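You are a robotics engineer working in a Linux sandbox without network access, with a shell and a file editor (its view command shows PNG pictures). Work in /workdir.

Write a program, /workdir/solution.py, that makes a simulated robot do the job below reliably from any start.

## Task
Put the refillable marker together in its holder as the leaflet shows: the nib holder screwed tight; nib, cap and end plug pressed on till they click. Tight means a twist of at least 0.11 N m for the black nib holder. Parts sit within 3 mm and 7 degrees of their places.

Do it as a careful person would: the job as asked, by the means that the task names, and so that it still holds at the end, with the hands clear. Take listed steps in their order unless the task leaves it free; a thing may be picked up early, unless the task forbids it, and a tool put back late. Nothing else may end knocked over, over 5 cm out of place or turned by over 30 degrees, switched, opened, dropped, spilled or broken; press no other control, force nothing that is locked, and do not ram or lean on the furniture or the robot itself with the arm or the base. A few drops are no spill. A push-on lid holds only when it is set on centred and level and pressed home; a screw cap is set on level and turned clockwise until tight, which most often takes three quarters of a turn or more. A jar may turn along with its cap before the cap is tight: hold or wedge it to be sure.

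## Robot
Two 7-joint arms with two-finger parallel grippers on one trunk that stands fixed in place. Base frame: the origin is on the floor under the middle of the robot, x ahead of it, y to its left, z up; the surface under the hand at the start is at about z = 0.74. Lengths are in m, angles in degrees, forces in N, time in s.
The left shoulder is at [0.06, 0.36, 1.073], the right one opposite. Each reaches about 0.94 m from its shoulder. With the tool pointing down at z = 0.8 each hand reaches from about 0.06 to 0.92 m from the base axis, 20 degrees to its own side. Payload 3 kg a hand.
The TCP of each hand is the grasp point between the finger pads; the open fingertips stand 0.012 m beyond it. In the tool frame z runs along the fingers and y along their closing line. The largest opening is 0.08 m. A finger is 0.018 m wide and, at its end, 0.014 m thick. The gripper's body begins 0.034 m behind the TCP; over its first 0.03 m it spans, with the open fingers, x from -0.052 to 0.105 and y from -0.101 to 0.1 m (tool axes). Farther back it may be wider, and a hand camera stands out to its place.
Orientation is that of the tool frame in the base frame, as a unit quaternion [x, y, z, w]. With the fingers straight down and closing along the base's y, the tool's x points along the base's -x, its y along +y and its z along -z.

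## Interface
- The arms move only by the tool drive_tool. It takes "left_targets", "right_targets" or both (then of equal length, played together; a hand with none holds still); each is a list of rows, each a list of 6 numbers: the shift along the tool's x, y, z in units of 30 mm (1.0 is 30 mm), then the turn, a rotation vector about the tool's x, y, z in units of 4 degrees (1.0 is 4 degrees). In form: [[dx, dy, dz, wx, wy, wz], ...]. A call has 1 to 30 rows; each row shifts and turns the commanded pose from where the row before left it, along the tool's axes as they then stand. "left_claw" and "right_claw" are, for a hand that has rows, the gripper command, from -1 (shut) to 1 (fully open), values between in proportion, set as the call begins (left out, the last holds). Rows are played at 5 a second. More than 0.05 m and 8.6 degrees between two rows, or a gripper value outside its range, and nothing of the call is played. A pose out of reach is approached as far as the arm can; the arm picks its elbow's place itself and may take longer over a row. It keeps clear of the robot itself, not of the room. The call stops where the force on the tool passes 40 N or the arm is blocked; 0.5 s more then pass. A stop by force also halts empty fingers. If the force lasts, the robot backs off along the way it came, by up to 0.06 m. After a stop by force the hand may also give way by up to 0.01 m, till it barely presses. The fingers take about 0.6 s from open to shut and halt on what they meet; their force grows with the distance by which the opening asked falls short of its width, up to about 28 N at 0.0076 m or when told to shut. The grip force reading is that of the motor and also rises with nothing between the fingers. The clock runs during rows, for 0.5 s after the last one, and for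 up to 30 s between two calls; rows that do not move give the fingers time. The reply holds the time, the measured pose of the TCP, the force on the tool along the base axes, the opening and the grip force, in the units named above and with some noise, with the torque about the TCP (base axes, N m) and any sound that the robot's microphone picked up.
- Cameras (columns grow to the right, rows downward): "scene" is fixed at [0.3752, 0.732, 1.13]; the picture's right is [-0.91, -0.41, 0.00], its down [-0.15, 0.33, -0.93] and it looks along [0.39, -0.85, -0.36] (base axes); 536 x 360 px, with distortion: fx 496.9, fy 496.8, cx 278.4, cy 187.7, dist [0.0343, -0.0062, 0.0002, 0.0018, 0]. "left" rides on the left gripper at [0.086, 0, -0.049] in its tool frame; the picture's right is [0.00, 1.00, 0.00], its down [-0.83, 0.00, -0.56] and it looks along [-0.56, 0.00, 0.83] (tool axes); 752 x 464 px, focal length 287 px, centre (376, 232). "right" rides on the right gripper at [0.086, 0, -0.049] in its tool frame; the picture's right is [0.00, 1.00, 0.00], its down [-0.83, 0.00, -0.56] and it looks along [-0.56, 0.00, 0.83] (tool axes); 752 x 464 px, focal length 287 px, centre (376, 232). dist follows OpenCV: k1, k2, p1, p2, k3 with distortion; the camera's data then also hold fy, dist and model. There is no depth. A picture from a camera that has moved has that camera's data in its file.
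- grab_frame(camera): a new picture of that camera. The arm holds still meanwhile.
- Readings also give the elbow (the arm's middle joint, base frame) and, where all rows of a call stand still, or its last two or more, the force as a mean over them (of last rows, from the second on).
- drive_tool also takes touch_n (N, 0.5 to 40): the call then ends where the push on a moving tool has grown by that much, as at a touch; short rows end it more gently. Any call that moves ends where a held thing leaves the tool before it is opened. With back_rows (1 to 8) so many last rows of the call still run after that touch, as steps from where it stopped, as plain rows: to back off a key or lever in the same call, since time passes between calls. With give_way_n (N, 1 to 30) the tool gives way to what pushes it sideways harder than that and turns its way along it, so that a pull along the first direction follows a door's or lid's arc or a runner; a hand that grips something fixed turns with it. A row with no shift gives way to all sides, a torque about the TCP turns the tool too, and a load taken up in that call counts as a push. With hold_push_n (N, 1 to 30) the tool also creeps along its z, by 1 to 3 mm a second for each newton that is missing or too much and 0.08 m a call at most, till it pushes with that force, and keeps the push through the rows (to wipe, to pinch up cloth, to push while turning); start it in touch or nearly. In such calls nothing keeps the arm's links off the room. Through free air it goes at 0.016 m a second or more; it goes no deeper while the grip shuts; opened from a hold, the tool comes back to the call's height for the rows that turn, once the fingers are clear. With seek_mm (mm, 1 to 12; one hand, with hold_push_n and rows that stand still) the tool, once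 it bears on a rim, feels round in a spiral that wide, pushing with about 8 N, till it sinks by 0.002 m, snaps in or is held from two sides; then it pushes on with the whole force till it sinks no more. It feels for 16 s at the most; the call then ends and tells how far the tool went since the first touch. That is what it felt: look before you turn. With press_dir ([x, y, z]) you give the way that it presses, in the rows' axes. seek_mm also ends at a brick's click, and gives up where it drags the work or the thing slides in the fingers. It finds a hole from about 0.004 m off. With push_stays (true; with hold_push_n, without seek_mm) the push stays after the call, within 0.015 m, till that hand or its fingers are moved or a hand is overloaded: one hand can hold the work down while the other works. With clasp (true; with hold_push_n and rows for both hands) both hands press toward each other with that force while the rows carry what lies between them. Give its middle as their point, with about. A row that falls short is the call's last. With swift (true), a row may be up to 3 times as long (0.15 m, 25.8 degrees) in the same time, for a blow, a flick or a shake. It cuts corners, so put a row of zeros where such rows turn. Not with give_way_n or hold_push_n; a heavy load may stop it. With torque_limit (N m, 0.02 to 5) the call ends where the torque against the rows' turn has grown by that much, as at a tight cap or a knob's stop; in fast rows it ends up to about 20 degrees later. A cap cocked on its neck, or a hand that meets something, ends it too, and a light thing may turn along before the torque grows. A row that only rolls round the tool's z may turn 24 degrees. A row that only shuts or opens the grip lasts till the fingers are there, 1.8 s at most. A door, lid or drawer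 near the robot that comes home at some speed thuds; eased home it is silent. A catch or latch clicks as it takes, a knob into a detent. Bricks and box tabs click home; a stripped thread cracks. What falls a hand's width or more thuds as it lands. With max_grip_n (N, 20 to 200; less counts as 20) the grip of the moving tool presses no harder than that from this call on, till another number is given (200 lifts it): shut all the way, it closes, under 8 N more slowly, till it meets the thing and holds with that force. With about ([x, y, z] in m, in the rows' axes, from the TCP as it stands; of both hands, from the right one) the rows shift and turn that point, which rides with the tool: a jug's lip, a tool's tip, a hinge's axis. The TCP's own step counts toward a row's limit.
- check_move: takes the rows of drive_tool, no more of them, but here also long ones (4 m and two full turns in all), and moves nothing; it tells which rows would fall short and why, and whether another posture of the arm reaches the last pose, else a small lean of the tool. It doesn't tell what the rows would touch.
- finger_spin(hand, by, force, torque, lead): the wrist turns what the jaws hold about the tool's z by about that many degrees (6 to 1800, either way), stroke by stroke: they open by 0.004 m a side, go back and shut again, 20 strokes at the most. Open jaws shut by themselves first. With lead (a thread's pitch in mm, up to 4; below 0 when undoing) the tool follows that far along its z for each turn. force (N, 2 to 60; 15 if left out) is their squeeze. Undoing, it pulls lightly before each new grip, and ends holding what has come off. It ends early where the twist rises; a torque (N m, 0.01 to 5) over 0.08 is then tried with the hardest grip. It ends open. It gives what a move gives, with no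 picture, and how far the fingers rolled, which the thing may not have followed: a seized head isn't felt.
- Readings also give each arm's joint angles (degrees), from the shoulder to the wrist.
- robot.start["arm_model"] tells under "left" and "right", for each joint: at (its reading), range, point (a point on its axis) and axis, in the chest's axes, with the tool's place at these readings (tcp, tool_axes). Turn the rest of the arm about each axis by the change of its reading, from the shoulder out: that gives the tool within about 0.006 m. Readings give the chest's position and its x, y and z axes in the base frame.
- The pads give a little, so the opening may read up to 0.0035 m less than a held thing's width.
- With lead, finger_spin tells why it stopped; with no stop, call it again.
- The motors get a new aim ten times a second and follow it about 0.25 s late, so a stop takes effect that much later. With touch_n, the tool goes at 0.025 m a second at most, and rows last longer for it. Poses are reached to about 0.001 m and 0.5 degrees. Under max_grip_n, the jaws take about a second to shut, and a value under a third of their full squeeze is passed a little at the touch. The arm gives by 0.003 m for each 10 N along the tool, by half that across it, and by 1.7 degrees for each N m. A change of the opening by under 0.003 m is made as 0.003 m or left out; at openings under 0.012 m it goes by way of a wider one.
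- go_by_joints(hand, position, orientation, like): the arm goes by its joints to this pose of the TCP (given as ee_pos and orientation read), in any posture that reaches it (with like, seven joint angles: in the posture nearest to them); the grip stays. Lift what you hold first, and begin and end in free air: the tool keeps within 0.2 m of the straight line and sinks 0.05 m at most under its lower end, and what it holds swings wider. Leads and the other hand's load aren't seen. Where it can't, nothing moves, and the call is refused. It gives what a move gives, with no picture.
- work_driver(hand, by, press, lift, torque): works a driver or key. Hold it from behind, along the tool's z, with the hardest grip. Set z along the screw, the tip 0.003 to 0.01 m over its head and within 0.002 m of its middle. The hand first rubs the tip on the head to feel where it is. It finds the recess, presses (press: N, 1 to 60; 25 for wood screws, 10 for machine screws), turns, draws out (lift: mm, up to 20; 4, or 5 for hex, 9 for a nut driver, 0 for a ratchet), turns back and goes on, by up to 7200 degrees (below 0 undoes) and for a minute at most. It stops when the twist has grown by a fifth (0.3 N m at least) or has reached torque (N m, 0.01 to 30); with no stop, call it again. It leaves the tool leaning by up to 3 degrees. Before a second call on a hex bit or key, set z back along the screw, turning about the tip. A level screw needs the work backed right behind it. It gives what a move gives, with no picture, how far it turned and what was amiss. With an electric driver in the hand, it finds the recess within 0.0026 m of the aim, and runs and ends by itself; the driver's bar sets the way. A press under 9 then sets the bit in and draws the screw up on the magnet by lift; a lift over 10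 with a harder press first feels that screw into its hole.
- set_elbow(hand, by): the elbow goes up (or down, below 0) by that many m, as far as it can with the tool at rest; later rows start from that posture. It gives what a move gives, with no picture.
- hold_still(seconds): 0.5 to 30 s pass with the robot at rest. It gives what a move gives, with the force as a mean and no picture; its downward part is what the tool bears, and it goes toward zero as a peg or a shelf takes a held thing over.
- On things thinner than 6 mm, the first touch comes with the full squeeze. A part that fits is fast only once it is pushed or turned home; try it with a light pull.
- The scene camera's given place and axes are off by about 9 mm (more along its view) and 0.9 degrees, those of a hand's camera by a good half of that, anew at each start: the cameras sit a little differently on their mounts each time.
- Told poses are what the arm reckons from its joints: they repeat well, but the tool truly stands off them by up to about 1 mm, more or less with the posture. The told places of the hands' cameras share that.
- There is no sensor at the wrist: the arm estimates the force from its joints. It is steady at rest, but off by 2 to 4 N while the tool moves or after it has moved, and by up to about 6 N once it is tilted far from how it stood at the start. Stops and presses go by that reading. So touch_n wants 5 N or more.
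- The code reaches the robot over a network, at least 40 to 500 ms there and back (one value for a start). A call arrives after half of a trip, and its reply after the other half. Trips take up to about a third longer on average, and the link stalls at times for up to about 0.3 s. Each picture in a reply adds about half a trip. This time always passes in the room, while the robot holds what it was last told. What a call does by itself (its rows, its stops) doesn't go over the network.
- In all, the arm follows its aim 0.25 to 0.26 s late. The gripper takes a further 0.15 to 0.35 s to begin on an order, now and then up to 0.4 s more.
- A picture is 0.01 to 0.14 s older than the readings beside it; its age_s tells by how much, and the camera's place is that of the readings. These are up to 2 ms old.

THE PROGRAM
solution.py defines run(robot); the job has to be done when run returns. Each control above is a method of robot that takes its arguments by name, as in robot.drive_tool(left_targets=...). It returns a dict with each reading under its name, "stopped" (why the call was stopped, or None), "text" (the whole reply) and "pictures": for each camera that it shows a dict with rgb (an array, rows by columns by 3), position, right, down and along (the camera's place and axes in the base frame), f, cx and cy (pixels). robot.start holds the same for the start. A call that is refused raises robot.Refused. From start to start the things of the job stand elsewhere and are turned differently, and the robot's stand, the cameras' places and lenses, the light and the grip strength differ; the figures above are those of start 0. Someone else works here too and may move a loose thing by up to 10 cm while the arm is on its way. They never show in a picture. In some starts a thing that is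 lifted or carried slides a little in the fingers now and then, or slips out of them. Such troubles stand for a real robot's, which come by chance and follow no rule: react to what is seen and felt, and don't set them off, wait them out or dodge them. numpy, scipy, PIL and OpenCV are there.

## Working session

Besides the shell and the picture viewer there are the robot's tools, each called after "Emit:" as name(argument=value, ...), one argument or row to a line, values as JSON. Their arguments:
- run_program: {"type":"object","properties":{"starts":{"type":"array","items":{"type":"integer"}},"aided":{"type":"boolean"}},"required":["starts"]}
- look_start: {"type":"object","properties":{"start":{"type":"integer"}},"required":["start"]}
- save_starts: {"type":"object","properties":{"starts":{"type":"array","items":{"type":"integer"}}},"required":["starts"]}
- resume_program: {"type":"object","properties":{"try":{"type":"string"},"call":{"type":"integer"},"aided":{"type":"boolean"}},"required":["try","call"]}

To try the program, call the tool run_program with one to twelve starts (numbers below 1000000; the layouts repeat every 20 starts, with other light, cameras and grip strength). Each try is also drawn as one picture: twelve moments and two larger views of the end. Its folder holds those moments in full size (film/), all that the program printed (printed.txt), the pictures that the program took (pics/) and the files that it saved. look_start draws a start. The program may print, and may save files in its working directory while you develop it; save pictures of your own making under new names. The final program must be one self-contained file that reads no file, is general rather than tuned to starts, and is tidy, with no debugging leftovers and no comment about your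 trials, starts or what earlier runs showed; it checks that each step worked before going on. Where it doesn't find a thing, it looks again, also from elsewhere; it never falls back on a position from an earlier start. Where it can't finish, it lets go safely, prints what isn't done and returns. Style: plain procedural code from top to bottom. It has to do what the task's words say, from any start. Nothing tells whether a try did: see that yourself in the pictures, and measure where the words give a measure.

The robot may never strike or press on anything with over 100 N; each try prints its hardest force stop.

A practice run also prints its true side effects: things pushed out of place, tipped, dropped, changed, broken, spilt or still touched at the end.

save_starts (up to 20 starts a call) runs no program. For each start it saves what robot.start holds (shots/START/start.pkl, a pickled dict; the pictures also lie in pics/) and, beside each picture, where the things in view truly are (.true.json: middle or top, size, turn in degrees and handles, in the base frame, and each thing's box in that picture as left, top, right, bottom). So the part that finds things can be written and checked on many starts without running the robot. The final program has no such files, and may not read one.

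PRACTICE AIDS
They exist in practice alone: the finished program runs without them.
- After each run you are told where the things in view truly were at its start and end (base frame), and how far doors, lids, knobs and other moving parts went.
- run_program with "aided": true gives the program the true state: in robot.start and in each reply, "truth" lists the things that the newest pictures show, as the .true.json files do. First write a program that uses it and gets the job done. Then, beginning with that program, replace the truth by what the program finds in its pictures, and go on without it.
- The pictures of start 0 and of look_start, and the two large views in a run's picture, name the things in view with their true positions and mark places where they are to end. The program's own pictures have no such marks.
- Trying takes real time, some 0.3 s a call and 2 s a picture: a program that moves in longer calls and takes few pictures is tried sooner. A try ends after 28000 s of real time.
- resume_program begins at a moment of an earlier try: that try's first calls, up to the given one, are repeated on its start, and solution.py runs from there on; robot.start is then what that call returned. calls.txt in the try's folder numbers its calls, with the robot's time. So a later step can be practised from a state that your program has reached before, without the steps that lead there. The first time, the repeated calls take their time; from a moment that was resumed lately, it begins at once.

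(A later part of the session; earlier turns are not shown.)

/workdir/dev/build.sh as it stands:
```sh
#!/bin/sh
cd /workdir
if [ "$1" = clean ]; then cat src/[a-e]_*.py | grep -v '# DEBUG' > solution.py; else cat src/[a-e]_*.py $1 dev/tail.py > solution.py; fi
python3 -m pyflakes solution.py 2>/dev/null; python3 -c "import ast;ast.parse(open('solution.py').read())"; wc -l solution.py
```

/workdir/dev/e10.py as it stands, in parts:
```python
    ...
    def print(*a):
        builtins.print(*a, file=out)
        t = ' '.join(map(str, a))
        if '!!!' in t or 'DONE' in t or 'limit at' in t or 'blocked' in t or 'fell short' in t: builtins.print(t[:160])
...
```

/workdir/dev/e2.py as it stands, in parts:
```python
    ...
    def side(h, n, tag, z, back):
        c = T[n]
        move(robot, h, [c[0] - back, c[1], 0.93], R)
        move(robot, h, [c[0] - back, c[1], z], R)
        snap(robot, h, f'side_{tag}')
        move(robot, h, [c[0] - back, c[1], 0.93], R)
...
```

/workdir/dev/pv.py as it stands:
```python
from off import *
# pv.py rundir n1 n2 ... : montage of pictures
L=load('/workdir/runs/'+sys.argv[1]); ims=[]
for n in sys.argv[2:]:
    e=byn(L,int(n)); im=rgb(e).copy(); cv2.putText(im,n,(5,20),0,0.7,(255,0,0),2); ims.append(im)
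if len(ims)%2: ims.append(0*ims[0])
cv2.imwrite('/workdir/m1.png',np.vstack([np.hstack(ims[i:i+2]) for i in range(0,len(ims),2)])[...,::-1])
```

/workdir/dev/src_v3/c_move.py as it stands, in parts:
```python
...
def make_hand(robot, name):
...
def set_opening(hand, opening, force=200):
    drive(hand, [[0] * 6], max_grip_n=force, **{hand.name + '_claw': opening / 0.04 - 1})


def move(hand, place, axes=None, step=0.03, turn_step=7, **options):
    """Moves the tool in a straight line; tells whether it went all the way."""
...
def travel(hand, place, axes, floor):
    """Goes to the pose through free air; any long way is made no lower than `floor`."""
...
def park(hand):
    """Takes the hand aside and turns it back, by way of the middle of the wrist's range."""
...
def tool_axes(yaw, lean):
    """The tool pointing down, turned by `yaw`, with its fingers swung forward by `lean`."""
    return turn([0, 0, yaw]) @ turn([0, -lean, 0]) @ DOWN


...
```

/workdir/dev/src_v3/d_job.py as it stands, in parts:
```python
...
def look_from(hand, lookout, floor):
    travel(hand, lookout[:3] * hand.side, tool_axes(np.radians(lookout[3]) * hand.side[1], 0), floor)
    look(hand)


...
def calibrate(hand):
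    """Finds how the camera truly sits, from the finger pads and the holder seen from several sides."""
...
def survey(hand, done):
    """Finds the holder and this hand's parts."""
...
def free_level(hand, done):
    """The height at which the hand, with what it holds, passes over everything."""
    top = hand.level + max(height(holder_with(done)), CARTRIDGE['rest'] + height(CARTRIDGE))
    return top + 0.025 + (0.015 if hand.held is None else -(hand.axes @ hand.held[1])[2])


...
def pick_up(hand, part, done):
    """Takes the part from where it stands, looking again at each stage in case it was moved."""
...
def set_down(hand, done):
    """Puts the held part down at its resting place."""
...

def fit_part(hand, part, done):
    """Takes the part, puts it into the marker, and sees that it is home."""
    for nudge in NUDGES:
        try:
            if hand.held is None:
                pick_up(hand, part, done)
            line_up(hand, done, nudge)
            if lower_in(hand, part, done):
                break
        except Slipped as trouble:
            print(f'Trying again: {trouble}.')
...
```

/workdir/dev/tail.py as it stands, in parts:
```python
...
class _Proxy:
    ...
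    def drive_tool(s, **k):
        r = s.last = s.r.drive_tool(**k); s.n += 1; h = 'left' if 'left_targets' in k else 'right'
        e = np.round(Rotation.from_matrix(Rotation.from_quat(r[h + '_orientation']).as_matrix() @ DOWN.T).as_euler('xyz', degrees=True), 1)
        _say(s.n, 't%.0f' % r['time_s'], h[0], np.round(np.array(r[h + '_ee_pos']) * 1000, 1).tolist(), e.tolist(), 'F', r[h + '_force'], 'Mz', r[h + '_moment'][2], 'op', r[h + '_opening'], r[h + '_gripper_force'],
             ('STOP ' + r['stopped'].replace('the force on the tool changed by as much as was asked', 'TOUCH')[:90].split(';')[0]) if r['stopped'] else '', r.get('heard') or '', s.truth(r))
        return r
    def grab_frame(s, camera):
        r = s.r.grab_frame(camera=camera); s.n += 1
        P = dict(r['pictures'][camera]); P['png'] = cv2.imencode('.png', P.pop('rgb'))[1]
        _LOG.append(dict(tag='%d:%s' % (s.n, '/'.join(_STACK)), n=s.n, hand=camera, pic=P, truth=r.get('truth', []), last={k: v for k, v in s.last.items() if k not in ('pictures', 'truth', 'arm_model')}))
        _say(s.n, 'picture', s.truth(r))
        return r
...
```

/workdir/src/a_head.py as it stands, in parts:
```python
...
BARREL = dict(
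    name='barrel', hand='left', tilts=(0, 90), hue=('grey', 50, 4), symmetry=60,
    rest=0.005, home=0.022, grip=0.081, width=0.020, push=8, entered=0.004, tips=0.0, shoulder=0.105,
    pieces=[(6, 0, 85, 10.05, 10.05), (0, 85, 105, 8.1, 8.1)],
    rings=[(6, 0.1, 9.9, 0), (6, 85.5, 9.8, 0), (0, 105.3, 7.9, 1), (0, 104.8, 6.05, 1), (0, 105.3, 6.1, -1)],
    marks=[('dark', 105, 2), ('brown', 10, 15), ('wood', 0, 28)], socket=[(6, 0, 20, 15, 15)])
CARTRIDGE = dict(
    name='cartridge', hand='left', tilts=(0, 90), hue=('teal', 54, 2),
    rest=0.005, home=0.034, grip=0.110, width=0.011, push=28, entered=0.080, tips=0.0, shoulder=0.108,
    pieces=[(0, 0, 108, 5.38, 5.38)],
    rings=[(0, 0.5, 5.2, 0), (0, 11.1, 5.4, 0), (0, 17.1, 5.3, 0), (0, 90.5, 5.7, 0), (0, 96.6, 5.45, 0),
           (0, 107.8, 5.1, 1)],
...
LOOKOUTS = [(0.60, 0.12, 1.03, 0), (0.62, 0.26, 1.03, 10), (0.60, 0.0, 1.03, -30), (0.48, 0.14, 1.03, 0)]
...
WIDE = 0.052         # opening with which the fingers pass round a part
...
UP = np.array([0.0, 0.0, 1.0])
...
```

Emit:
run_program(
  starts=[404,405,406,407,409],
)

```text
start 404: the program ran to its end; ended at 460 s after 320 calls; force stops 0; side effects: none; picture: runs/033_start404/film.png
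truly, at the start (base frame, m): steel marker holder middle [0.598, 0.079, 0.764], turned 109.0 degrees; marker barrel middle [0.666, 0.325, 0.797], turned -75.0 degrees; teal ink cartridge middle [0.685, 0.252, 0.799], turned -75.0 degrees; teal collar middle [0.6, 0.269, 0.754], turned -75.0 degrees; black nib holder middle [0.679, -0.082, 0.766], turned -90.0 degrees; felt nib middle [0.599, -0.082, 0.764], turned -90.0 degrees; white marker cap middle [0.679, -0.158, 0.775], turned -90.0 degrees; teal end plug middle [0.599, -0.158, 0.754], turned -90.0 degrees; nib tray middle [0.639, -0.12, 0.75], turned -90.0 degrees; barrel tray middle [0.637, 0.278, 0.753], turned -75.0 degrees; marker leaflet middle [0.885, 0.0, 0.873], turned -87.0 degrees
truly, at the end (base frame, m): steel marker holder middle [0.598, 0.079, 0.764], turned 109.0 degrees; marker barrel middle [0.598, 0.079, 0.814], turned -73.0 degrees; teal ink cartridge middle [0.598, 0.079, 0.828], turned -105.0 degrees; teal collar middle [0.598, 0.079, 0.851], turned -107.0 degrees; black nib holder middle [0.598, 0.079, 0.876], turned -69.0 degrees; felt nib middle [0.598, 0.079, 0.9], turned -50.0 degrees; white marker cap middle [0.598, 0.079, 0.901], turned -61.0 degrees; teal end plug middle [0.598, 0.079, 0.933], turned -61.0 degrees; barrel tray middle [0.637, 0.278, 0.753], turned -75.0 degrees; nib tray middle [0.639, -0.12, 0.75], turned -90.0 degrees
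The marker is put together.

start 405: the program ran to its end; ended at 509 s after 346 calls; force stops 0; side effects: none; picture: runs/033_start405/film.png
truly, at the start (base frame, m): steel marker holder middle [0.782, -0.037, 0.764], turned -101.0 degrees; marker barrel middle [0.763, 0.224, 0.797], turned -69.0 degrees; teal ink cartridge middle [0.79, 0.153, 0.799], turned -69.0 degrees; teal collar middle [0.704, 0.161, 0.754], turned -69.0 degrees; black nib holder middle [0.779, -0.182, 0.766], turned -90.0 degrees; felt nib middle [0.699, -0.182, 0.764], turned -90.0 degrees; white marker cap middle [0.779, -0.258, 0.775], turned -90.0 degrees; teal end plug middle [0.699, -0.258, 0.754], turned -90.0 degrees; barrel tray middle [0.739, 0.175, 0.753], turned -69.0 degrees; nib tray middle [0.739, -0.22, 0.75], turned -90.0 degrees
truly, at the end (base frame, m): steel marker holder middle [0.782, -0.037, 0.764], turned -101.0 degrees; marker barrel middle [0.782, -0.037, 0.814], turned -101.0 degrees; teal ink cartridge middle [0.782, -0.036, 0.828], turned -88.0 degrees; teal collar middle [0.782, -0.036, 0.851], turned -90.0 degrees; black nib holder middle [0.782, -0.037, 0.876], turned -80.0 degrees; felt nib middle [0.782, -0.037, 0.9], turned -65.0 degrees; white marker cap middle [0.782, -0.037, 0.901], turned -66.0 degrees; teal end plug middle [0.782, -0.037, 0.933], turned -65.0 degrees; nib tray middle [0.739, -0.221, 0.75], turned -90.0 degrees; barrel tray middle [0.74, 0.176, 0.753], turned -70.0 degrees
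The marker is put together.

start 406: the program ran to its end; ended at 529 s after 337 calls; force stops 0; side effects: none; picture: runs/033_start406/film.png
truly, at the start (base frame, m): steel marker holder middle [0.649, 0.071, 0.764], turned 63.0 degrees; marker barrel middle [0.676, 0.32, 0.797], turned -89.0 degrees; teal ink cartridge middle [0.678, 0.244, 0.799], turned -89.0 degrees; teal collar middle [0.599, 0.281, 0.754], turned -89.0 degrees; black nib holder middle [0.679, -0.082, 0.766], turned -90.0 degrees; felt nib middle [0.599, -0.082, 0.764], turned -90.0 degrees; white marker cap middle [0.679, -0.158, 0.775], turned -90.0 degrees; teal end plug middle [0.599, -0.158, 0.754], turned -90.0 degrees; barrel tray middle [0.637, 0.281, 0.753], turned -89.0 degrees; nib tray middle [0.639, -0.12, 0.75], turned -90.0 degrees
truly, at the end (base frame, m): steel marker holder middle [0.649, 0.071, 0.764], turned 63.0 degrees; marker barrel middle [0.649, 0.071, 0.814], turned -59.0 degrees; teal ink cartridge middle [0.648, 0.071, 0.828], turned -106.0 degrees; teal collar middle [0.648, 0.071, 0.851], turned -118.0 degrees; black nib holder middle [0.649, 0.071, 0.876], turned -71.0 degrees; felt nib middle [0.649, 0.071, 0.9], turned -53.0 degrees; white marker cap middle [0.649, 0.071, 0.901], turned -64.0 degrees; teal end plug middle [0.649, 0.071, 0.933], turned -64.0 degrees; barrel tray middle [0.637, 0.281, 0.753], turned -89.0 degrees; nib tray middle [0.639, -0.12, 0.75], turned -90.0 degrees
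The marker is put together.

start 407: the program ran to its end; ended at 466 s after 338 calls; force stops 0; side effects: none; picture: runs/033_start407/film.png
truly, at the start (base frame, m): steel marker holder middle [0.694, -0.003, 0.764], turned -67.0 degrees; marker barrel middle [0.679, 0.248, 0.797], turned -90.0 degrees; teal ink cartridge middle [0.679, 0.172, 0.799], turned -90.0 degrees; teal collar middle [0.601, 0.21, 0.754], turned -90.0 degrees; black nib holder middle [0.679, -0.132, 0.766], turned -90.0 degrees; felt nib middle [0.599, -0.132, 0.764], turned -90.0 degrees; white marker cap middle [0.679, -0.208, 0.775], turned -90.0 degrees; teal end plug middle [0.599, -0.208, 0.754], turned -90.0 degrees; nib tray middle [0.639, -0.17, 0.75], turned -90.0 degrees; barrel tray middle [0.639, 0.21, 0.753], turned -90.0 degrees
truly, at the end (base frame, m): steel marker holder middle [0.694, -0.003, 0.764], turned -67.0 degrees; marker barrel middle [0.694, -0.003, 0.814], turned -68.0 degrees; teal ink cartridge middle [0.694, -0.003, 0.828], turned -111.0 degrees; teal collar middle [0.693, -0.003, 0.851], turned -115.0 degrees; black nib holder middle [0.694, -0.003, 0.876], turned -77.0 degrees; felt nib middle [0.694, -0.003, 0.9], turned -60.0 degrees; white marker cap middle [0.694, -0.003, 0.901], turned -71.0 degrees; teal end plug middle [0.694, -0.003, 0.933], turned -70.0 degrees; barrel tray middle [0.639, 0.211, 0.753], turned -90.0 degrees; nib tray middle [0.639, -0.17, 0.75], turned -90.0 degrees
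The marker is put together.

start 409: the program ran to its end; ended at 464 s after 337 calls; force stops 0; side effects: none; picture: runs/033_start409/film.png
truly, at the start (base frame, m): steel marker holder middle [0.603, -0.026, 0.764], turned -26.0 degrees; marker barrel middle [0.671, 0.195, 0.797], turned -81.0 degrees; teal ink cartridge middle [0.683, 0.12, 0.799], turned -81.0 degrees; teal collar middle [0.6, 0.145, 0.754], turned -81.0 degrees; black nib holder middle [0.679, -0.182, 0.766], turned -90.0 degrees; felt nib middle [0.599, -0.182, 0.764], turned -90.0 degrees; white marker cap middle [0.679, -0.258, 0.775], turned -90.0 degrees; teal end plug middle [0.599, -0.258, 0.754], turned -90.0 degrees; barrel tray middle [0.638, 0.151, 0.753], turned -81.0 degrees; nib tray middle [0.639, -0.22, 0.75], turned -90.0 degrees; marker leaflet middle [0.876, -0.019, 0.873], turned -97.0 degrees
truly, at the end (base frame, m): steel marker holder middle [0.603, -0.026, 0.764], turned -26.0 degrees; marker barrel middle [0.603, -0.026, 0.814], turned -87.0 degrees; teal ink cartridge middle [0.603, -0.026, 0.828], turned -110.0 degrees; teal collar middle [0.603, -0.026, 0.851], turned -109.0 degrees; black nib holder middle [0.603, -0.026, 0.876], turned -72.0 degrees; felt nib middle [0.603, -0.026, 0.9], turned -59.0 degrees; white marker cap middle [0.603, -0.026, 0.901], turned -58.0 degrees; teal end plug middle [0.603, -0.026, 0.933], turned -69.0 degrees; nib tray middle [0.639, -0.22, 0.75], turned -90.0 degrees; barrel tray middle [0.638, 0.151, 0.753], turned -81.0 degrees
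The marker is put together.
```

```bash
cd /workdir && grep -n "pick_up l barrel" -A22 runs/031_start362/full.txt | cut -c1-220; sed -n '/seek l/,$p' runs/031_start366/full.txt | grep -v " t[0-9]" | cut -c1-200 | head -50
```

```text
69:> pick_up l barrel ..
70-  34 t57 l [599.6, 119.2, 1028.6] [0.2, 0.2, -0.2] F [0.1, -1.7, 0.2] Mz -0.04 op 0.052 0.0   
71-  > choose_grip l barrel ..
72-  < choose_grip (-0.5388, 0.0000) 
73-  35 t59 l [678.9, 310.4, 893.5] [0.1, -0.2, -30.9] F [-1.1, -2.2, 0.8] Mz -0.08 op 0.052 0.0   
74-  36 t60 l [677.3, 310.4, 887.6] [-0.2, 0.2, -30.9] F [1.2, 0.0, 2.5] Mz 0.13 op 0.052 0.0   
75-  37 picture 
76-  > spot l barrel
77-  < spot [681.6, 310.1, 745.7] [-0.1, -0.1, 20.8] [(0.74, 0.88), (0.73, 0.87)]
78-  38 t64 l [681.9, 310.1, 825.8] [-0.1, 0.1, -39.2] F [0.5, 0.8, 1.6] Mz -0.08 op 0.052 0.0   
79-  39 picture 
80-  > settle l [682.0, 310.0, 826.7] ..
81-  40 t67 l [681.9, 310.1, 825.8] [-0.1, 0.1, -39.2] F [0.7, 0.7, 1.5] Mz -0.08 op 0.0196 45.1    {barrel 681 311 745 t0}
82-  41 t68 l [682.2, 310.1, 866.2] [-0.1, 0.1, -39.2] F [-0.2, -0.7, 0.5] Mz 0.03 op 0.0116 0.0    {barrel 681 311 745 t1}
83-  > check_grip l
84-    42 picture  {barrel 681 311 745 t0}
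85-    > locate_along v barrel [682.5, 310.1, 786.0] [0.0, 0.0, -39.6] -0.0525 0.0080
86-    < locate_along [682.0, 309.8, 743.6] [0.2, -0.2, -39.5] [(0.37, 0), (0.57, -42.4), (0.56, -43.1)]
87-43 t70 l [682.1, 310.0, 868.8] [-0.1, 0.1, -39.2] F [-1.3, -1.1, -0.4] Mz -0.02 op 0.0 34.6 STOP stopped in row 1 (left hand): the held thing left the tool   {barrel 681 310 745 t0}
  > seek l barrel ..
    50 picture 
    > spot l barrel
    < spot None [(0.5, 0.37)]
    52 picture 
    > spot l barrel
    < spot None [(0.37, 0.48)]
    54 picture 
    > spot l barrel
    < spot None [(0.46, 0.39)]
    56 picture 
    > spot l barrel
    < spot [685.8, 252.0, 745.0] [-0.1, 0.0, 4.9] [(0.48, 0.69), (0.47, 0.64)]
    > locate_fallen .. barrel [660.0, 0.0] (0.2200, 0.4500) [650.1, 69.9, 740.0] [0.0, 0.0, 62.7]
    < locate_fallen [808.6, 164.4, 753.1] [-88.2, -10.2, 140.9] 
        (18, 0.48, [809.0, 164.0, 753.0], [-0.12, 0.99, 0.02])
        (-51, 0.39, [826.0, -60.0, 757.0], [0.1, -1.0, 0.0])
        (-65, 0.37, [824.0, -39.0, 756.0], [0.2, -0.98, 0.01])
    > look_closely l barrel [802.6, 216.5, 754.1] ..
      58 picture 
      61 picture 
      64 picture 
      > locate_fallen .. barrel [802.6, 216.5] (0, 0) [650.1, 69.9, 740.0] [0.0, 0.0, 62.7]
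          (-47, 0.38, [806.0, 218.0, 746.0], [0.05, -1.0, 0.07])
          (-53, 0.38, [810.0, 165.0, 748.0], [-0.1, 1.0, 0.0])
          (-95, 0.3, [801.0, 234.0, 751.0], [0.13, -0.99, -0.0])
    67 picture 
    > spot l barrel
    < spot [686.3, 252.7, 745.0] [-0.0, 0.1, 43.8] [(0.47, 0.68), (0.47, 0.68)]
    69 picture 
    > spot l barrel
    < spot None [(0.44, 0.16)]
    71 picture 
    > spot l barrel
    < spot None [(0.49, 0.38)]
    73 picture 
    > spot l barrel
    < spot [673.8, 247.5, 745.0] [-0.2, -0.1, 9.6] [(0.52, 0.59), (0.46, 0.57)]
    > locate_fallen .. barrel [510.0, 0.0] (0.2200, 0.4500) [650.1, 69.9, 740.0] [0.0, 0.0, 62.7]
        (-58, 0.39, [680.0, -159.0, 746.0], [0.01, 0.0, 1.0])
        (-86, 0.34, [672.0, -154.0, 755.0], [0.85, -0.52, -0.06])
        (-96, 0.33, [694.0, 250.0, 750.0], [1.0, 0.07, -0.06])
    75 picture 
    > spot l barrel
    < spot None [(0.46, 0.39)]
    77 picture 
    > spot l barrel
    < spot None [(0.46, 0.49), (0.25, 0.32)]
    79 picture 
    > spot l barrel
```

```bash
cd /workdir && cat > dev/x23.py <<'E'


def run(robot):
    "drops one part on purpose, then lets pick_up get it back"
    left, right = make_hand(robot, 'left'), make_hand(robot, 'right')
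    left.other, right.other = right, left
    rng = np.random.default_rng(int(robot.start['pictures']['left']['rgb'].sum()))
    part = _VICTIMS[rng.integers(len(_VICTIMS))]
    hand = left if part['hand'] == 'left' else right
    park(left); calibrate(right); park(right); calibrate(left); park(left)
    done = []
    survey(hand, done)
    pick_up(hand, part, done)
    holder = hand.seen['holder']
    at = np.r_[hand.place[:2] + rng.uniform(-0.02, 0.02, 2) + [-0.19, -0.04 * hand.side[1]], hand.level + part['grip'] + 0.045]
    travel(hand, at, tool_axes(rng.uniform(-1.0, 1.0), rng.choice([-0.3, 0.3])), free_level(hand, done))
    hand.held = None; set_opening(hand, WIDE); move(hand, hand.place + 0.05 * UP); robot.hold_still(seconds=3)
    hand.seen.pop(part['name'])
    print('dropped', part['name'], 'call', robot.n)
    try:
        pick_up(hand, part, done)
        print('picked up again', hand.opening)
        set_down(hand, done)
    except (NotDone, robot.Refused) as t: print('FAILED', t)
    park(hand); look_from(hand, LOOKOUTS[3], 1.0)

_VICTIMS = [BARREL, CARTRIDGE]
E
dev/build.sh dev/x23.py
```

```text
1250 solution.py
```

Emit:
run_program(
  starts=[370,371,372,373],
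  aided=true,
)

```text
start 370: the program ran to its end; ended at 243 s after 145 calls; force stops 0; side effects: none; picture: runs/034_start370/film.png
truly, at the start (base frame, m): steel marker holder middle [0.697, 0.062, 0.764], turned 14.0 degrees; marker barrel middle [0.675, 0.323, 0.797], turned -95.0 degrees; teal ink cartridge middle [0.667, 0.248, 0.799], turned -95.0 degrees; teal collar middle [0.593, 0.293, 0.754], turned -95.0 degrees; black nib holder middle [0.678, -0.084, 0.766], turned -94.0 degrees; felt nib middle [0.598, -0.078, 0.764], turned -94.0 degrees; white marker cap middle [0.673, -0.159, 0.775], turned -94.0 degrees; teal end plug middle [0.593, -0.154, 0.754], turned -94.0 degrees; nib tray middle [0.635, -0.119, 0.75], turned -94.0 degrees; barrel tray middle [0.631, 0.289, 0.753], turned -95.0 degrees
truly, at the end (base frame, m): steel marker holder middle [0.697, 0.062, 0.764], turned 14.0 degrees; marker barrel middle [0.675, 0.323, 0.797], turned -96.0 degrees; teal ink cartridge middle [0.554, 0.062, 0.794], turned -56.0 degrees; teal collar middle [0.593, 0.293, 0.754], turned -95.0 degrees; black nib holder middle [0.678, -0.084, 0.766], turned -94.0 degrees; felt nib middle [0.598, -0.078, 0.764], turned -94.0 degrees; white marker cap middle [0.673, -0.159, 0.775], turned -94.0 degrees; teal end plug middle [0.593, -0.154, 0.754], turned -94.0 degrees; barrel tray middle [0.631, 0.289, 0.753], turned -96.0 degrees; nib tray middle [0.635, -0.119, 0.75], turned -94.0 degrees; marker leaflet middle [0.885, 0.113, 0.873], turned -86.0 degrees
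dropped cartridge call 49
picked up again 0.01
{'elbow': 0.37, 'pick_up': 2, 'choose_grip': 2, 'clear': 5.0, 'check_grip': 2, 'seek': 1, 'stand_up': 1}

start 371: the program ran to its end; ended at 167 s after 79 calls; force stops 0; side effects: none; picture: runs/034_start371/film.png
truly, at the start (base frame, m): steel marker holder middle [0.644, -0.04, 0.764], turned 53.0 degrees; marker barrel middle [0.727, 0.195, 0.797], turned -86.0 degrees; teal ink cartridge middle [0.733, 0.119, 0.799], turned -86.0 degrees; teal collar middle [0.652, 0.152, 0.754], turned -86.0 degrees; black nib holder middle [0.729, -0.182, 0.766], turned -90.0 degrees; felt nib middle [0.649, -0.182, 0.764], turned -90.0 degrees; white marker cap middle [0.729, -0.258, 0.775], turned -90.0 degrees; teal end plug middle [0.649, -0.258, 0.754], turned -90.0 degrees; barrel tray middle [0.69, 0.154, 0.753], turned -86.0 degrees; nib tray middle [0.689, -0.22, 0.75], turned -90.0 degrees
truly, at the end (base frame, m): steel marker holder middle [0.644, -0.04, 0.764], turned 53.0 degrees; marker barrel middle [0.575, 0.178, 0.757], turned -46.0 degrees; teal ink cartridge middle [0.733, 0.119, 0.799], turned -86.0 degrees; teal collar middle [0.653, 0.152, 0.754], turned -86.0 degrees; black nib holder middle [0.729, -0.182, 0.766], turned -90.0 degrees; felt nib middle [0.649, -0.182, 0.764], turned -90.0 degrees; white marker cap middle [0.729, -0.258, 0.775], turned -90.0 degrees; teal end plug middle [0.649, -0.258, 0.754], turned -90.0 degrees; barrel tray middle [0.691, 0.154, 0.753], turned -86.0 degrees; nib tray middle [0.689, -0.22, 0.75], turned -90.0 degrees
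dropped barrel call 48
FAILED the barrel slipped out of the fingers
{'elbow': 0.38, 'pick_up': 2, 'choose_grip': 1, 'clear': 5.0, 'check_grip': 1, 'seek': 1, 'stand_up': 1}

start 372: the program ran to its end; ended at 226 s after 133 calls; force stops 0; side effects: none; picture: runs/034_start372/film.png
truly, at the start (base frame, m): steel marker holder middle [0.665, -0.101, 0.764], turned 171.0 degrees; marker barrel middle [0.731, 0.166, 0.797], turned -92.0 degrees; teal ink cartridge middle [0.728, 0.09, 0.799], turned -92.0 degrees; teal collar middle [0.651, 0.131, 0.754], turned -92.0 degrees; black nib holder middle [0.73, -0.232, 0.766], turned -95.0 degrees; felt nib middle [0.651, -0.225, 0.764], turned -95.0 degrees; white marker cap middle [0.723, -0.308, 0.775], turned -95.0 degrees; teal end plug middle [0.644, -0.301, 0.754], turned -95.0 degrees; barrel tray middle [0.689, 0.129, 0.753], turned -92.0 degrees; nib tray middle [0.687, -0.267, 0.75], turned -95.0 degrees
truly, at the end (base frame, m): steel marker holder middle [0.665, -0.101, 0.764], turned 171.0 degrees; marker barrel middle [0.731, 0.166, 0.797], turned -92.0 degrees; teal ink cartridge middle [0.527, -0.103, 0.794], turned -50.0 degrees; teal collar middle [0.651, 0.131, 0.754], turned -92.0 degrees; black nib holder middle [0.73, -0.232, 0.766], turned -95.0 degrees; felt nib middle [0.651, -0.225, 0.764], turned -95.0 degrees; white marker cap middle [0.723, -0.308, 0.775], turned -95.0 degrees; teal end plug middle [0.644, -0.301, 0.754], turned -95.0 degrees; nib tray middle [0.687, -0.267, 0.75], turned -95.0 degrees; barrel tray middle [0.689, 0.129, 0.753], turned -92.0 degrees
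dropped cartridge call 48
picked up again 0.0098
{'elbow': 0.38, 'pick_up': 2, 'choose_grip': 2, 'clear': 5.0, 'check_grip': 2, 'seek': 1, 'stand_up': 1}

start 373: the program ran to its end; ended at 226 s after 98 calls; force stops 0; side effects: none; picture: runs/034_start373/film.png
truly, at the start (base frame, m): steel marker holder middle [0.58, 0.015, 0.764], turned -164.0 degrees; marker barrel middle [0.674, 0.249, 0.797], turned -92.0 degrees; teal ink cartridge middle [0.672, 0.173, 0.799], turned -92.0 degrees; teal collar middle [0.595, 0.213, 0.754], turned -92.0 degrees; black nib holder middle [0.679, -0.132, 0.766], turned -90.0 degrees; felt nib middle [0.599, -0.132, 0.764], turned -90.0 degrees; white marker cap middle [0.679, -0.208, 0.775], turned -90.0 degrees; teal end plug middle [0.599, -0.208, 0.754], turned -90.0 degrees; nib tray middle [0.639, -0.17, 0.75], turned -90.0 degrees; barrel tray middle [0.633, 0.212, 0.753], turned -92.0 degrees; marker leaflet middle [0.885, -0.027, 0.873], turned -80.0 degrees
truly, at the end (base frame, m): steel marker holder middle [0.58, 0.015, 0.764], turned -164.0 degrees; marker barrel middle [0.445, 0.191, 0.75], turned 126.0 degrees; teal ink cartridge middle [0.672, 0.173, 0.799], turned -92.0 degrees; teal collar middle [0.595, 0.213, 0.754], turned -92.0 degrees; black nib holder middle [0.679, -0.132, 0.766], turned -90.0 degrees; felt nib middle [0.599, -0.132, 0.764], turned -90.0 degrees; white marker cap middle [0.679, -0.208, 0.775], turned -90.0 degrees; teal end plug middle [0.599, -0.208, 0.754], turned -90.0 degrees; barrel tray middle [0.633, 0.212, 0.753], turned -92.0 degrees; nib tray middle [0.639, -0.17, 0.75], turned -90.0 degrees
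dropped barrel call 48
FAILED the barrel slipped out of the fingers
{'elbow': 0.4, 'pick_up': 2, 'choose_grip': 1, 'clear': 5.0, 'check_grip': 1, 'seek': 1, 'stand_up': 1}
```

```bash
cd /workdir && for r in 034_start371 034_start373; do echo == $r; sed -n '/> look_closely/,$p' runs/$r/full.txt | cut -c1-230 | head -60; done
```

```text
== 034_start371
    > look_closely l barrel [574.2, 179.7, 756.0] ..
      58 t126 l [562.0, 239.0, 892.3] [-0.1, 0.2, -79.3] F [-2.1, 1.8, 1.0] Mz 0.03 op 0.0518 0.1   
      59 picture 
      60 t128 l [562.1, 239.1, 893.0] [-0.1, 0.2, -79.3] F [-1.0, 2.1, 0.7] Mz -0.13 op 0.0518 0.0   
      61 t130 l [517.9, 199.5, 893.4] [0.1, 0.1, -19.2] F [-0.1, 1.4, 0.3] Mz -0.16 op 0.0518 0.2   
      62 picture 
      63 t133 l [529.1, 140.7, 892.1] [-0.0, 0.3, 40.7] F [-1.4, 1.9, 2.9] Mz -0.15 op 0.0518 0.0   
      64 picture 
      > locate_fallen .. barrel [574.2, 179.7] (0, 0) [643.6, -40.1, 739.7] [0.0, 0.0, 52.8]
      < locate_fallen [529.2, 149.4, 754.1] [-48.0, 76.0, 61.6] 
          (27, 0.51, [529.0, 149.0, 754.0], [0.85, 0.53, 0.0])
          (-65, 0.36, [621.0, 205.0, 753.0], [-0.85, -0.53, -0.01])
          (-95, 0.3, [545.0, 157.0, 752.0], [0.79, 0.61, -0.0])
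    < look_closely [529.2, 149.4, 754.1] [-48.0, 76.0, 61.6] 
    > stand_up l barrel [529.2, 149.4, 754.1] [-48.0, 76.0, 61.6] ..
      > lift_fallen l barrel [529.2, 149.4, 754.1] [-48.0, 76.0, 61.6] ..
        65 t137 l [529.0, 140.7, 892.1] [0.1, 0.2, 40.6] F [-1.1, 2.0, 2.4] Mz -0.11 op 0.0358 0.1   
        66 t138 l [528.9, 140.6, 893.0] [0.1, 0.2, 40.6] F [-0.8, 2.0, 1.4] Mz -0.1 op 0.0358 0.1   
        67 t142 l [568.0, 173.8, 892.6] [0.2, -0.0, -65.3] F [-0.4, 2.3, 0.0] Mz -0.14 op 0.0358 0.1   
        68 t143 l [568.1, 173.5, 892.8] [0.1, -0.1, -65.1] F [-0.4, 2.3, 0.0] Mz -0.14 op 0.0358 0.1   
        69 t147 l [567.9, 173.5, 893.1] [-0.1, -0.2, 32.4] F [-0.7, 2.3, 2.3] Mz -0.09 op 0.0358 0.0   
        > settle l [568.1, 173.9, 892.7] ..
          70 t148 l [567.9, 173.6, 893.0] [0.2, 0.2, 32.2] F [-1.0, 2.1, 2.6] Mz -0.08 op 0.0358 0.0   
        71 t154 l [568.5, 173.9, 758.3] [0.1, -0.1, 32.2] F [-1.2, 1.8, 1.3] Mz 0.06 op 0.0358 0.1   
        72 t155 l [568.5, 174.0, 758.4] [-0.4, -0.0, 32.2] F [-0.6, 2.4, 0.5] Mz -0.13 op 0.0221 30.8    {barrel 575 178 736 t83}
        73 t157 l [568.0, 174.1, 795.0] [-0.4, -0.0, 32.2] F [-0.8, 2.4, 2.1] Mz -0.26 op 0.0 23.7 STOP stopped in row 4 (left hand): the held thing left the tool   {barrel 575 178 735 t83}
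      74 t159 l [567.7, 174.8, 974.9] [-0.4, 0.1, 32.2] F [0.6, 1.7, 1.3] Mz -0.06 op 0.0 24.6   
      75 t162 l [500.3, 359.5, 1019.9] [-0.1, -0.3, 0.2] F [-1.8, 3.1, 2.1] Mz -0.17 op 0.0 24.1   
      76 t163 r [500.3, -359.8, 1019.9] [-0.2, 0.2, -0.0] F [-0.8, -1.8, -1.5] Mz 0.12 op 0.0801 0.0   
77 t164 l [499.8, 359.6, 1020.0] [0.2, 0.2, -0.1] F [-0.8, 2.7, 1.8] Mz -0.02 op 0.0 24.3   
78 t167 l [479.9, 141.2, 1030.4] [0.1, 0.1, 0.0] F [-1.1, 2.3, -0.9] Mz -0.17 op 0.0 24.4   
79 picture 
== 034_start373
    > look_closely l barrel [766.8, 111.8, 758.4] ..
      58 t126 l [755.5, 168.9, 891.7] [-0.1, -0.1, -79.7] F [-1.0, -0.5, -0.9] Mz -0.14 op 0.0515 0.1   
      59 picture 
      60 t127 l [755.4, 169.0, 892.9] [-0.0, -0.2, -79.4] F [-0.8, 0.6, -1.2] Mz -0.07 op 0.0515 0.0   
      61 t130 l [710.7, 131.7, 893.1] [0.1, 0.4, -19.5] F [0.0, 0.7, -0.9] Mz -0.09 op 0.0515 0.1   
      62 picture 
      63 t133 l [720.6, 73.4, 893.2] [-0.0, 0.3, 40.9] F [0.3, 0.4, -1.5] Mz 0.09 op 0.0515 0.1   
      64 picture 
      > locate_fallen .. barrel [766.8, 111.8] (0, 0) [580.8, 14.5, 739.9] [0.0, 0.0, 16.3]
          (-36, 0.4, [765.0, 165.0, 748.0], [0.17, -0.99, 0.0])
          (-59, 0.37, [779.0, 61.0, 753.0], [-0.16, 0.99, -0.02])
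          (-132, 0.24, [770.0, 141.0, 750.0], [0.05, -1.0, 0.04])
    65 t138 l [449.3, 119.9, 1028.8] [0.1, -0.2, -0.5] F [-0.5, -1.0, -1.4] Mz -0.03 op 0.0515 0.1   
    66 picture 
    > spot l barrel
    < spot None [(0.29, 0.95), (0.28, 0.96)]
    67 t141 l [469.7, 261.1, 1029.6] [-0.2, 0.2, 10.3] F [0.2, -1.1, -1.8] Mz -0.08 op 0.0515 0.0   
    68 picture 
    > spot l barrel
    < spot None [(0.18, 0.38), (0.19, 0.34)]
    69 t144 l [449.7, -0.6, 1029.1] [0.5, 0.3, -30.0] F [1.2, 0.5, -2.1] Mz -0.09 op 0.0515 0.1   
    70 picture 
    > spot l barrel
    < spot None [(0.13, 0.4)]
    71 t147 l [329.9, 139.2, 1028.4] [-0.3, -0.1, 0.2] F [-0.1, -0.6, -0.1] Mz -0.03 op 0.0515 0.1   
    72 picture 
    > spot l barrel
    < spot None [(0.29, 0.72), (0.28, 0.7)]
    > locate_fallen .. barrel [510.0, 0.0] (0.2200, 0.4500) [580.8, 14.5, 739.9] [0.0, 0.0, 16.3]
    < locate_fallen [492.9, 215.0, 758.8] [43.1, -80.9, 251.0] 
        (28, 0.5, [493.0, 215.0, 759.0], [-0.88, -0.47, -0.03])
        (-95, 0.33, [666.0, 171.0, 753.0], [1.0, 0.02, 0.03])
        (-125, 0.29, [398.0, 169.0, 755.0], [0.92, 0.38, -0.03])
    > look_closely l barrel [446.6, 190.3, 757.3] ..
      73 t180 l [441.0, 250.4, 893.7] [0.2, -0.2, -83.8] F [-0.6, -0.9, -1.1] Mz -0.06 op 0.0515 0.0   
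      74 picture 
      75 t183 l [391.2, 214.5, 892.4] [0.2, 0.2, -23.5] F [1.4, 1.0, -0.8] Mz 0.0 op 0.0515 0.0   
      76 picture 
      77 t185 l [391.3, 214.5, 892.4] [0.2, 0.2, -23.9] F [1.3, 1.0, -0.8] Mz 0.01 op 0.0515 0.1   
      78 t187 l [399.4, 154.3, 893.5] [0.0, 0.1, 36.6] F [0.5, 1.2, -1.1] Mz 0.02 op 0.0515 0.0   
      79 picture 
      > locate_fallen .. barrel [446.6, 190.3] (0, 0) [580.8, 14.5, 739.9] [0.0, 0.0, 16.3]
      < locate_fallen [494.4, 210.6, 751.3] [42.6, -79.3, 239.4] 
          (88, 0.6, [494.0, 211.0, 751.0], [-0.88, -0.47, -0.0])
          (-26, 0.42, [402.0, 159.0, 749.0], [0.86, 0.51, 0.06])
          (-145, 0.23, [488.0, 223.0, 752.0], [-0.8, -0.6, 0.02])
    < look_closely [494.4, 210.6, 751.3] [42.6, -79.3, 239.4] 
    > stand_up l barrel [494.4, 210.6, 751.3] [42.6, -79.3, 239.4] ..
      > lift_fallen l barrel [494.4, 210.6, 751.3] [42.6, -79.3, 239.4] ..
        80 t192 l [398.6, 154.7, 893.4] [0.0, 0.1, 36.4] F [0.8, 1.2, -0.3] Mz 0.0 op 0.0355 0.0   
        81 t195 l [453.9, 188.3, 893.5] [0.0, 0.0, -68.6] F [-0.4, -0.1, -0.7] Mz -0.14 op 0.0355 0.0   
        82 t198 l [453.8, 188.2, 893.5] [0.0, 0.1, -151.6] F [0.2, -0.5, -0.6] Mz -0.07 op 0.0355 0.1   
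        > settle l [453.9, 188.8, 892.9] ..
          83 t199 l [454.5, 189.5, 892.5] [0.0, 0.1, -151.4] F [-0.5, -0.4, -1.0] Mz -0.07 op 0.0355 0.0   
          84 t200 l [453.9, 188.3, 893.6] [0.2, -0.4, -151.9] F [-0.4, 0.3, -2.0] Mz -0.08 op 0.0355 0.1   
          85 t201 l [453.7, 188.2, 892.5] [0.0, 0.1, -151.9] F [0.7, 0.9, -1.4] Mz -0.05 op 0.0355 0.0   
          86 t202 l [453.7, 189.8, 892.6] [0.0, 0.1, -151.9] F [0.1, 0.4, 0.1] Mz -0.02 op 0.0355 0.0   
          87 t203 l [454.0, 188.2, 893.6] [0.0, 0.1, -151.9] F [-0.6, 0.1, -1.5] Mz -0.05 op 0.0355 0.1   
          88 t204 l [454.7, 189.2, 892.6] [0.0, 0.1, -151.4] F [0.2, 0.2, -0.5] Mz -0.03 op 0.0355 0.0   
        89 t210 l [453.9, 189.3, 755.1] [-0.1, 0.0, -151.9] F [0.0, 0.5, -0.7] Mz -0.01 op 0.0355 0.0   
```

```bash
cd /workdir && sed -n '/^ *89 t210/,$p' runs/034_start373/full.txt | cut -c1-250; cd dev && python3 pv.py 034_start371 59 62 64 79
```

```text
        89 t210 l [453.9, 189.3, 755.1] [-0.1, 0.0, -151.9] F [0.0, 0.5, -0.7] Mz -0.01 op 0.0355 0.0   
        90 t212 l [453.9, 189.3, 755.2] [-0.1, 0.0, -151.9] F [0.5, 0.7, 0.1] Mz -0.02 op 0.0219 40.8   
        91 t213 l [453.2, 189.6, 795.7] [-0.1, 0.1, -151.9] F [-0.7, 0.5, -2.2] Mz -0.02 op 0.0 31.4 STOP stopped in row 4 (left hand): the held thing left the tool   {barrel 445 191 735 t90}
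      92 t215 l [453.6, 190.2, 975.5] [-0.1, 0.1, -151.9] F [-0.5, -0.4, -1.6] Mz -0.05 op 0.0 31.7   
      93 t218 l [453.2, 189.1, 975.3] [-0.1, -0.1, -68.4] F [0.2, -0.3, -0.7] Mz -0.09 op 0.0 31.5   
      94 t221 l [499.6, 360.3, 1019.7] [0.0, 0.0, 0.0] F [0.4, -0.7, -0.7] Mz -0.08 op 0.0 32.2   
      95 t222 r [500.2, -360.3, 1019.1] [-0.5, 0.0, 0.2] F [-1.9, 1.0, 0.4] Mz 0.1 op 0.08 0.1   
96 t223 l [500.9, 359.3, 1020.2] [0.1, 0.0, -0.2] F [0.0, 1.0, -1.0] Mz -0.05 op 0.0 31.7   
97 t225 l [479.9, 140.1, 1031.1] [0.2, 0.0, -0.1] F [0.9, 1.7, -1.6] Mz -0.05 op 0.0 31.9   
98 picture 
```

View /workdir/m1.png

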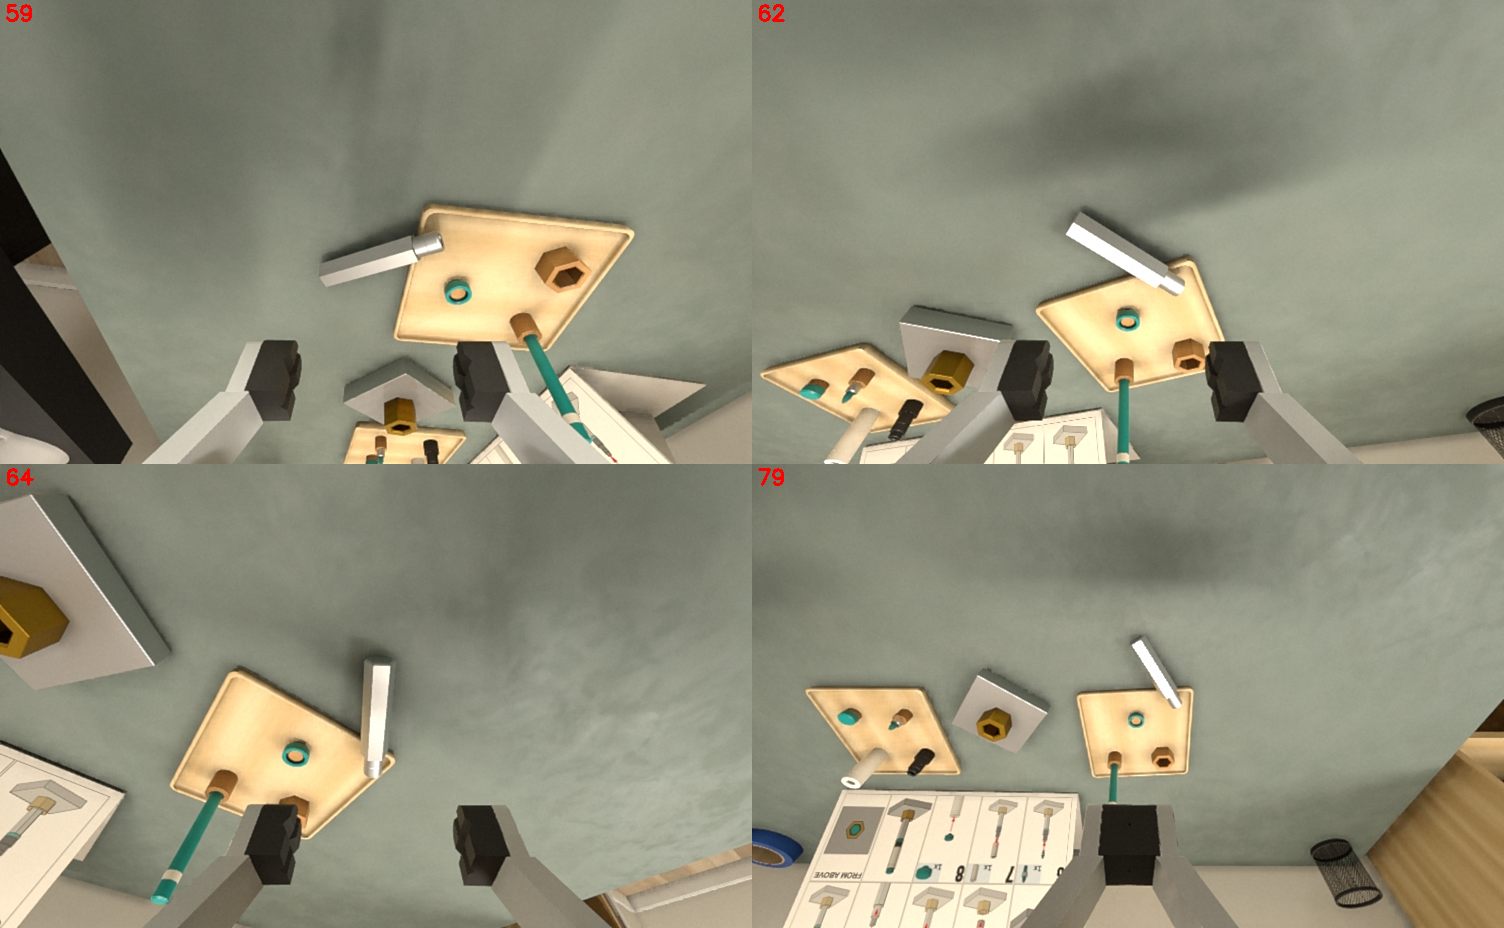

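```bash
cd /workdir && cat > dev/x24.py <<'E'


def run(robot):
    def go(dz, **k):
        r = robot.drive_tool(left_targets=[[0, 0, -dz / 0.03, 0, 0, 0]], **k)
        print(round(r['time_s'], 1), r['left_ee_pos'], r['left_opening'], r['left_gripper_force'], r['left_force'], r['stopped'], [(t['centre'], t['tilt']) for t in r.get('truth', []) if 'marker barrel' in t['name']])
    robot.grab_frame(camera='left')
    for k in range(3): go(0)
    robot.grab_frame(camera='left')
    for k in range(6):
        go(0.003)
        if k in (1, 5): robot.grab_frame(camera='left')
E
dev/build.sh dev/x24.py
```

```text
1235 solution.py
```

Emit:
resume_program(
  try="034_start373",
  call=90,
  aided=true,
)

```text
start 373: the program ran to its end; ended at 222 s after 13 calls; force stops 1, the hardest at 40 N; side effects: none; picture: runs/035_start373/film.png
truly, at the start (base frame, m): steel marker holder middle [0.58, 0.015, 0.764], turned -164.0 degrees; marker barrel middle [0.674, 0.249, 0.797], turned -92.0 degrees; teal ink cartridge middle [0.672, 0.173, 0.799], turned -92.0 degrees; teal collar middle [0.595, 0.213, 0.754], turned -92.0 degrees; black nib holder middle [0.679, -0.132, 0.766], turned -90.0 degrees; felt nib middle [0.599, -0.132, 0.764], turned -90.0 degrees; white marker cap middle [0.679, -0.208, 0.775], turned -90.0 degrees; teal end plug middle [0.599, -0.208, 0.754], turned -90.0 degrees; nib tray middle [0.639, -0.17, 0.75], turned -90.0 degrees; barrel tray middle [0.633, 0.212, 0.753], turned -92.0 degrees; marker leaflet middle [0.885, -0.027, 0.873], turned -80.0 degrees
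truly, at the end (base frame, m): steel marker holder middle [0.58, 0.015, 0.764], turned -164.0 degrees; marker barrel middle [0.447, 0.186, 0.75], turned -62.0 degrees; teal ink cartridge middle [0.672, 0.173, 0.799], turned -92.0 degrees; teal collar middle [0.595, 0.213, 0.754], turned -92.0 degrees; black nib holder middle [0.679, -0.132, 0.766], turned -90.0 degrees; felt nib middle [0.599, -0.132, 0.764], turned -90.0 degrees; white marker cap middle [0.679, -0.208, 0.775], turned -90.0 degrees; teal end plug middle [0.599, -0.208, 0.754], turned -90.0 degrees; barrel tray middle [0.633, 0.212, 0.753], turned -92.0 degrees; nib tray middle [0.639, -0.17, 0.75], turned -90.0 degrees
213.1 [0.4536, 0.1892, 0.7554] 0.0219 40.8 [0.0, 0.5, -0.4] None [([0.448, 0.186, 0.75], 90)]
214.1 [0.4537, 0.1892, 0.7554] 0.0219 40.8 [0.4, 1.1, 0.6] None [([0.448, 0.186, 0.75], 90)]
215.0 [0.4536, 0.1892, 0.7554] 0.0219 40.5 [0.0, 1.0, -0.5] None [([0.448, 0.186, 0.75], 90)]
216.4 [0.4535, 0.1893, 0.7588] 0.0219 41.0 [0.2, 0.0, -2.4] None [([0.448, 0.186, 0.753], 90)]
217.3 [0.4535, 0.1894, 0.7614] 0.0219 41.5 [0.0, 0.7, -1.8] None [([0.447, 0.186, 0.756], 90)]
218.6 [0.4534, 0.1895, 0.7644] 0.0219 41.0 [-0.2, 0.1, -3.1] None [([0.447, 0.186, 0.759], 90)]
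219.6 [0.4534, 0.1894, 0.7679] 0.0219 40.2 [-0.3, -0.1, -1.0] None [([0.447, 0.186, 0.763], 90)]
220.6 [0.4535, 0.1896, 0.7705] 0.023 0.4 [-0.9, -0.1, -1.3] None [([0.447, 0.187, 0.764], 90)]
221.4 [0.453, 0.1897, 0.7724] 0.0 32.2 [0.4, 0.4, -0.4] stopped in row 1 (left hand): the force on the tool passed its limit at 40 N (the readings are from after the stop); the commanded pose is now the measured one [([0.447, 0.186, 0.75], 90)]
{'elbow': 0.36}
```

```bash
cd /workdir && python3 - <<'E'
s=open('dev/x23.py').read()
s=s.replace("""        pick_up(hand, part, done)
        print('picked up again', hand.opening)
        set_down(hand, done)
""","""        fit_part(hand, part, done)
        print('fitted')
""").replace("[BARREL, CARTRIDGE]","[BARREL]")
open('dev/x25.py','w').write(s)
E
dev/build.sh dev/x25.py
```

```text
1249 solution.py
```

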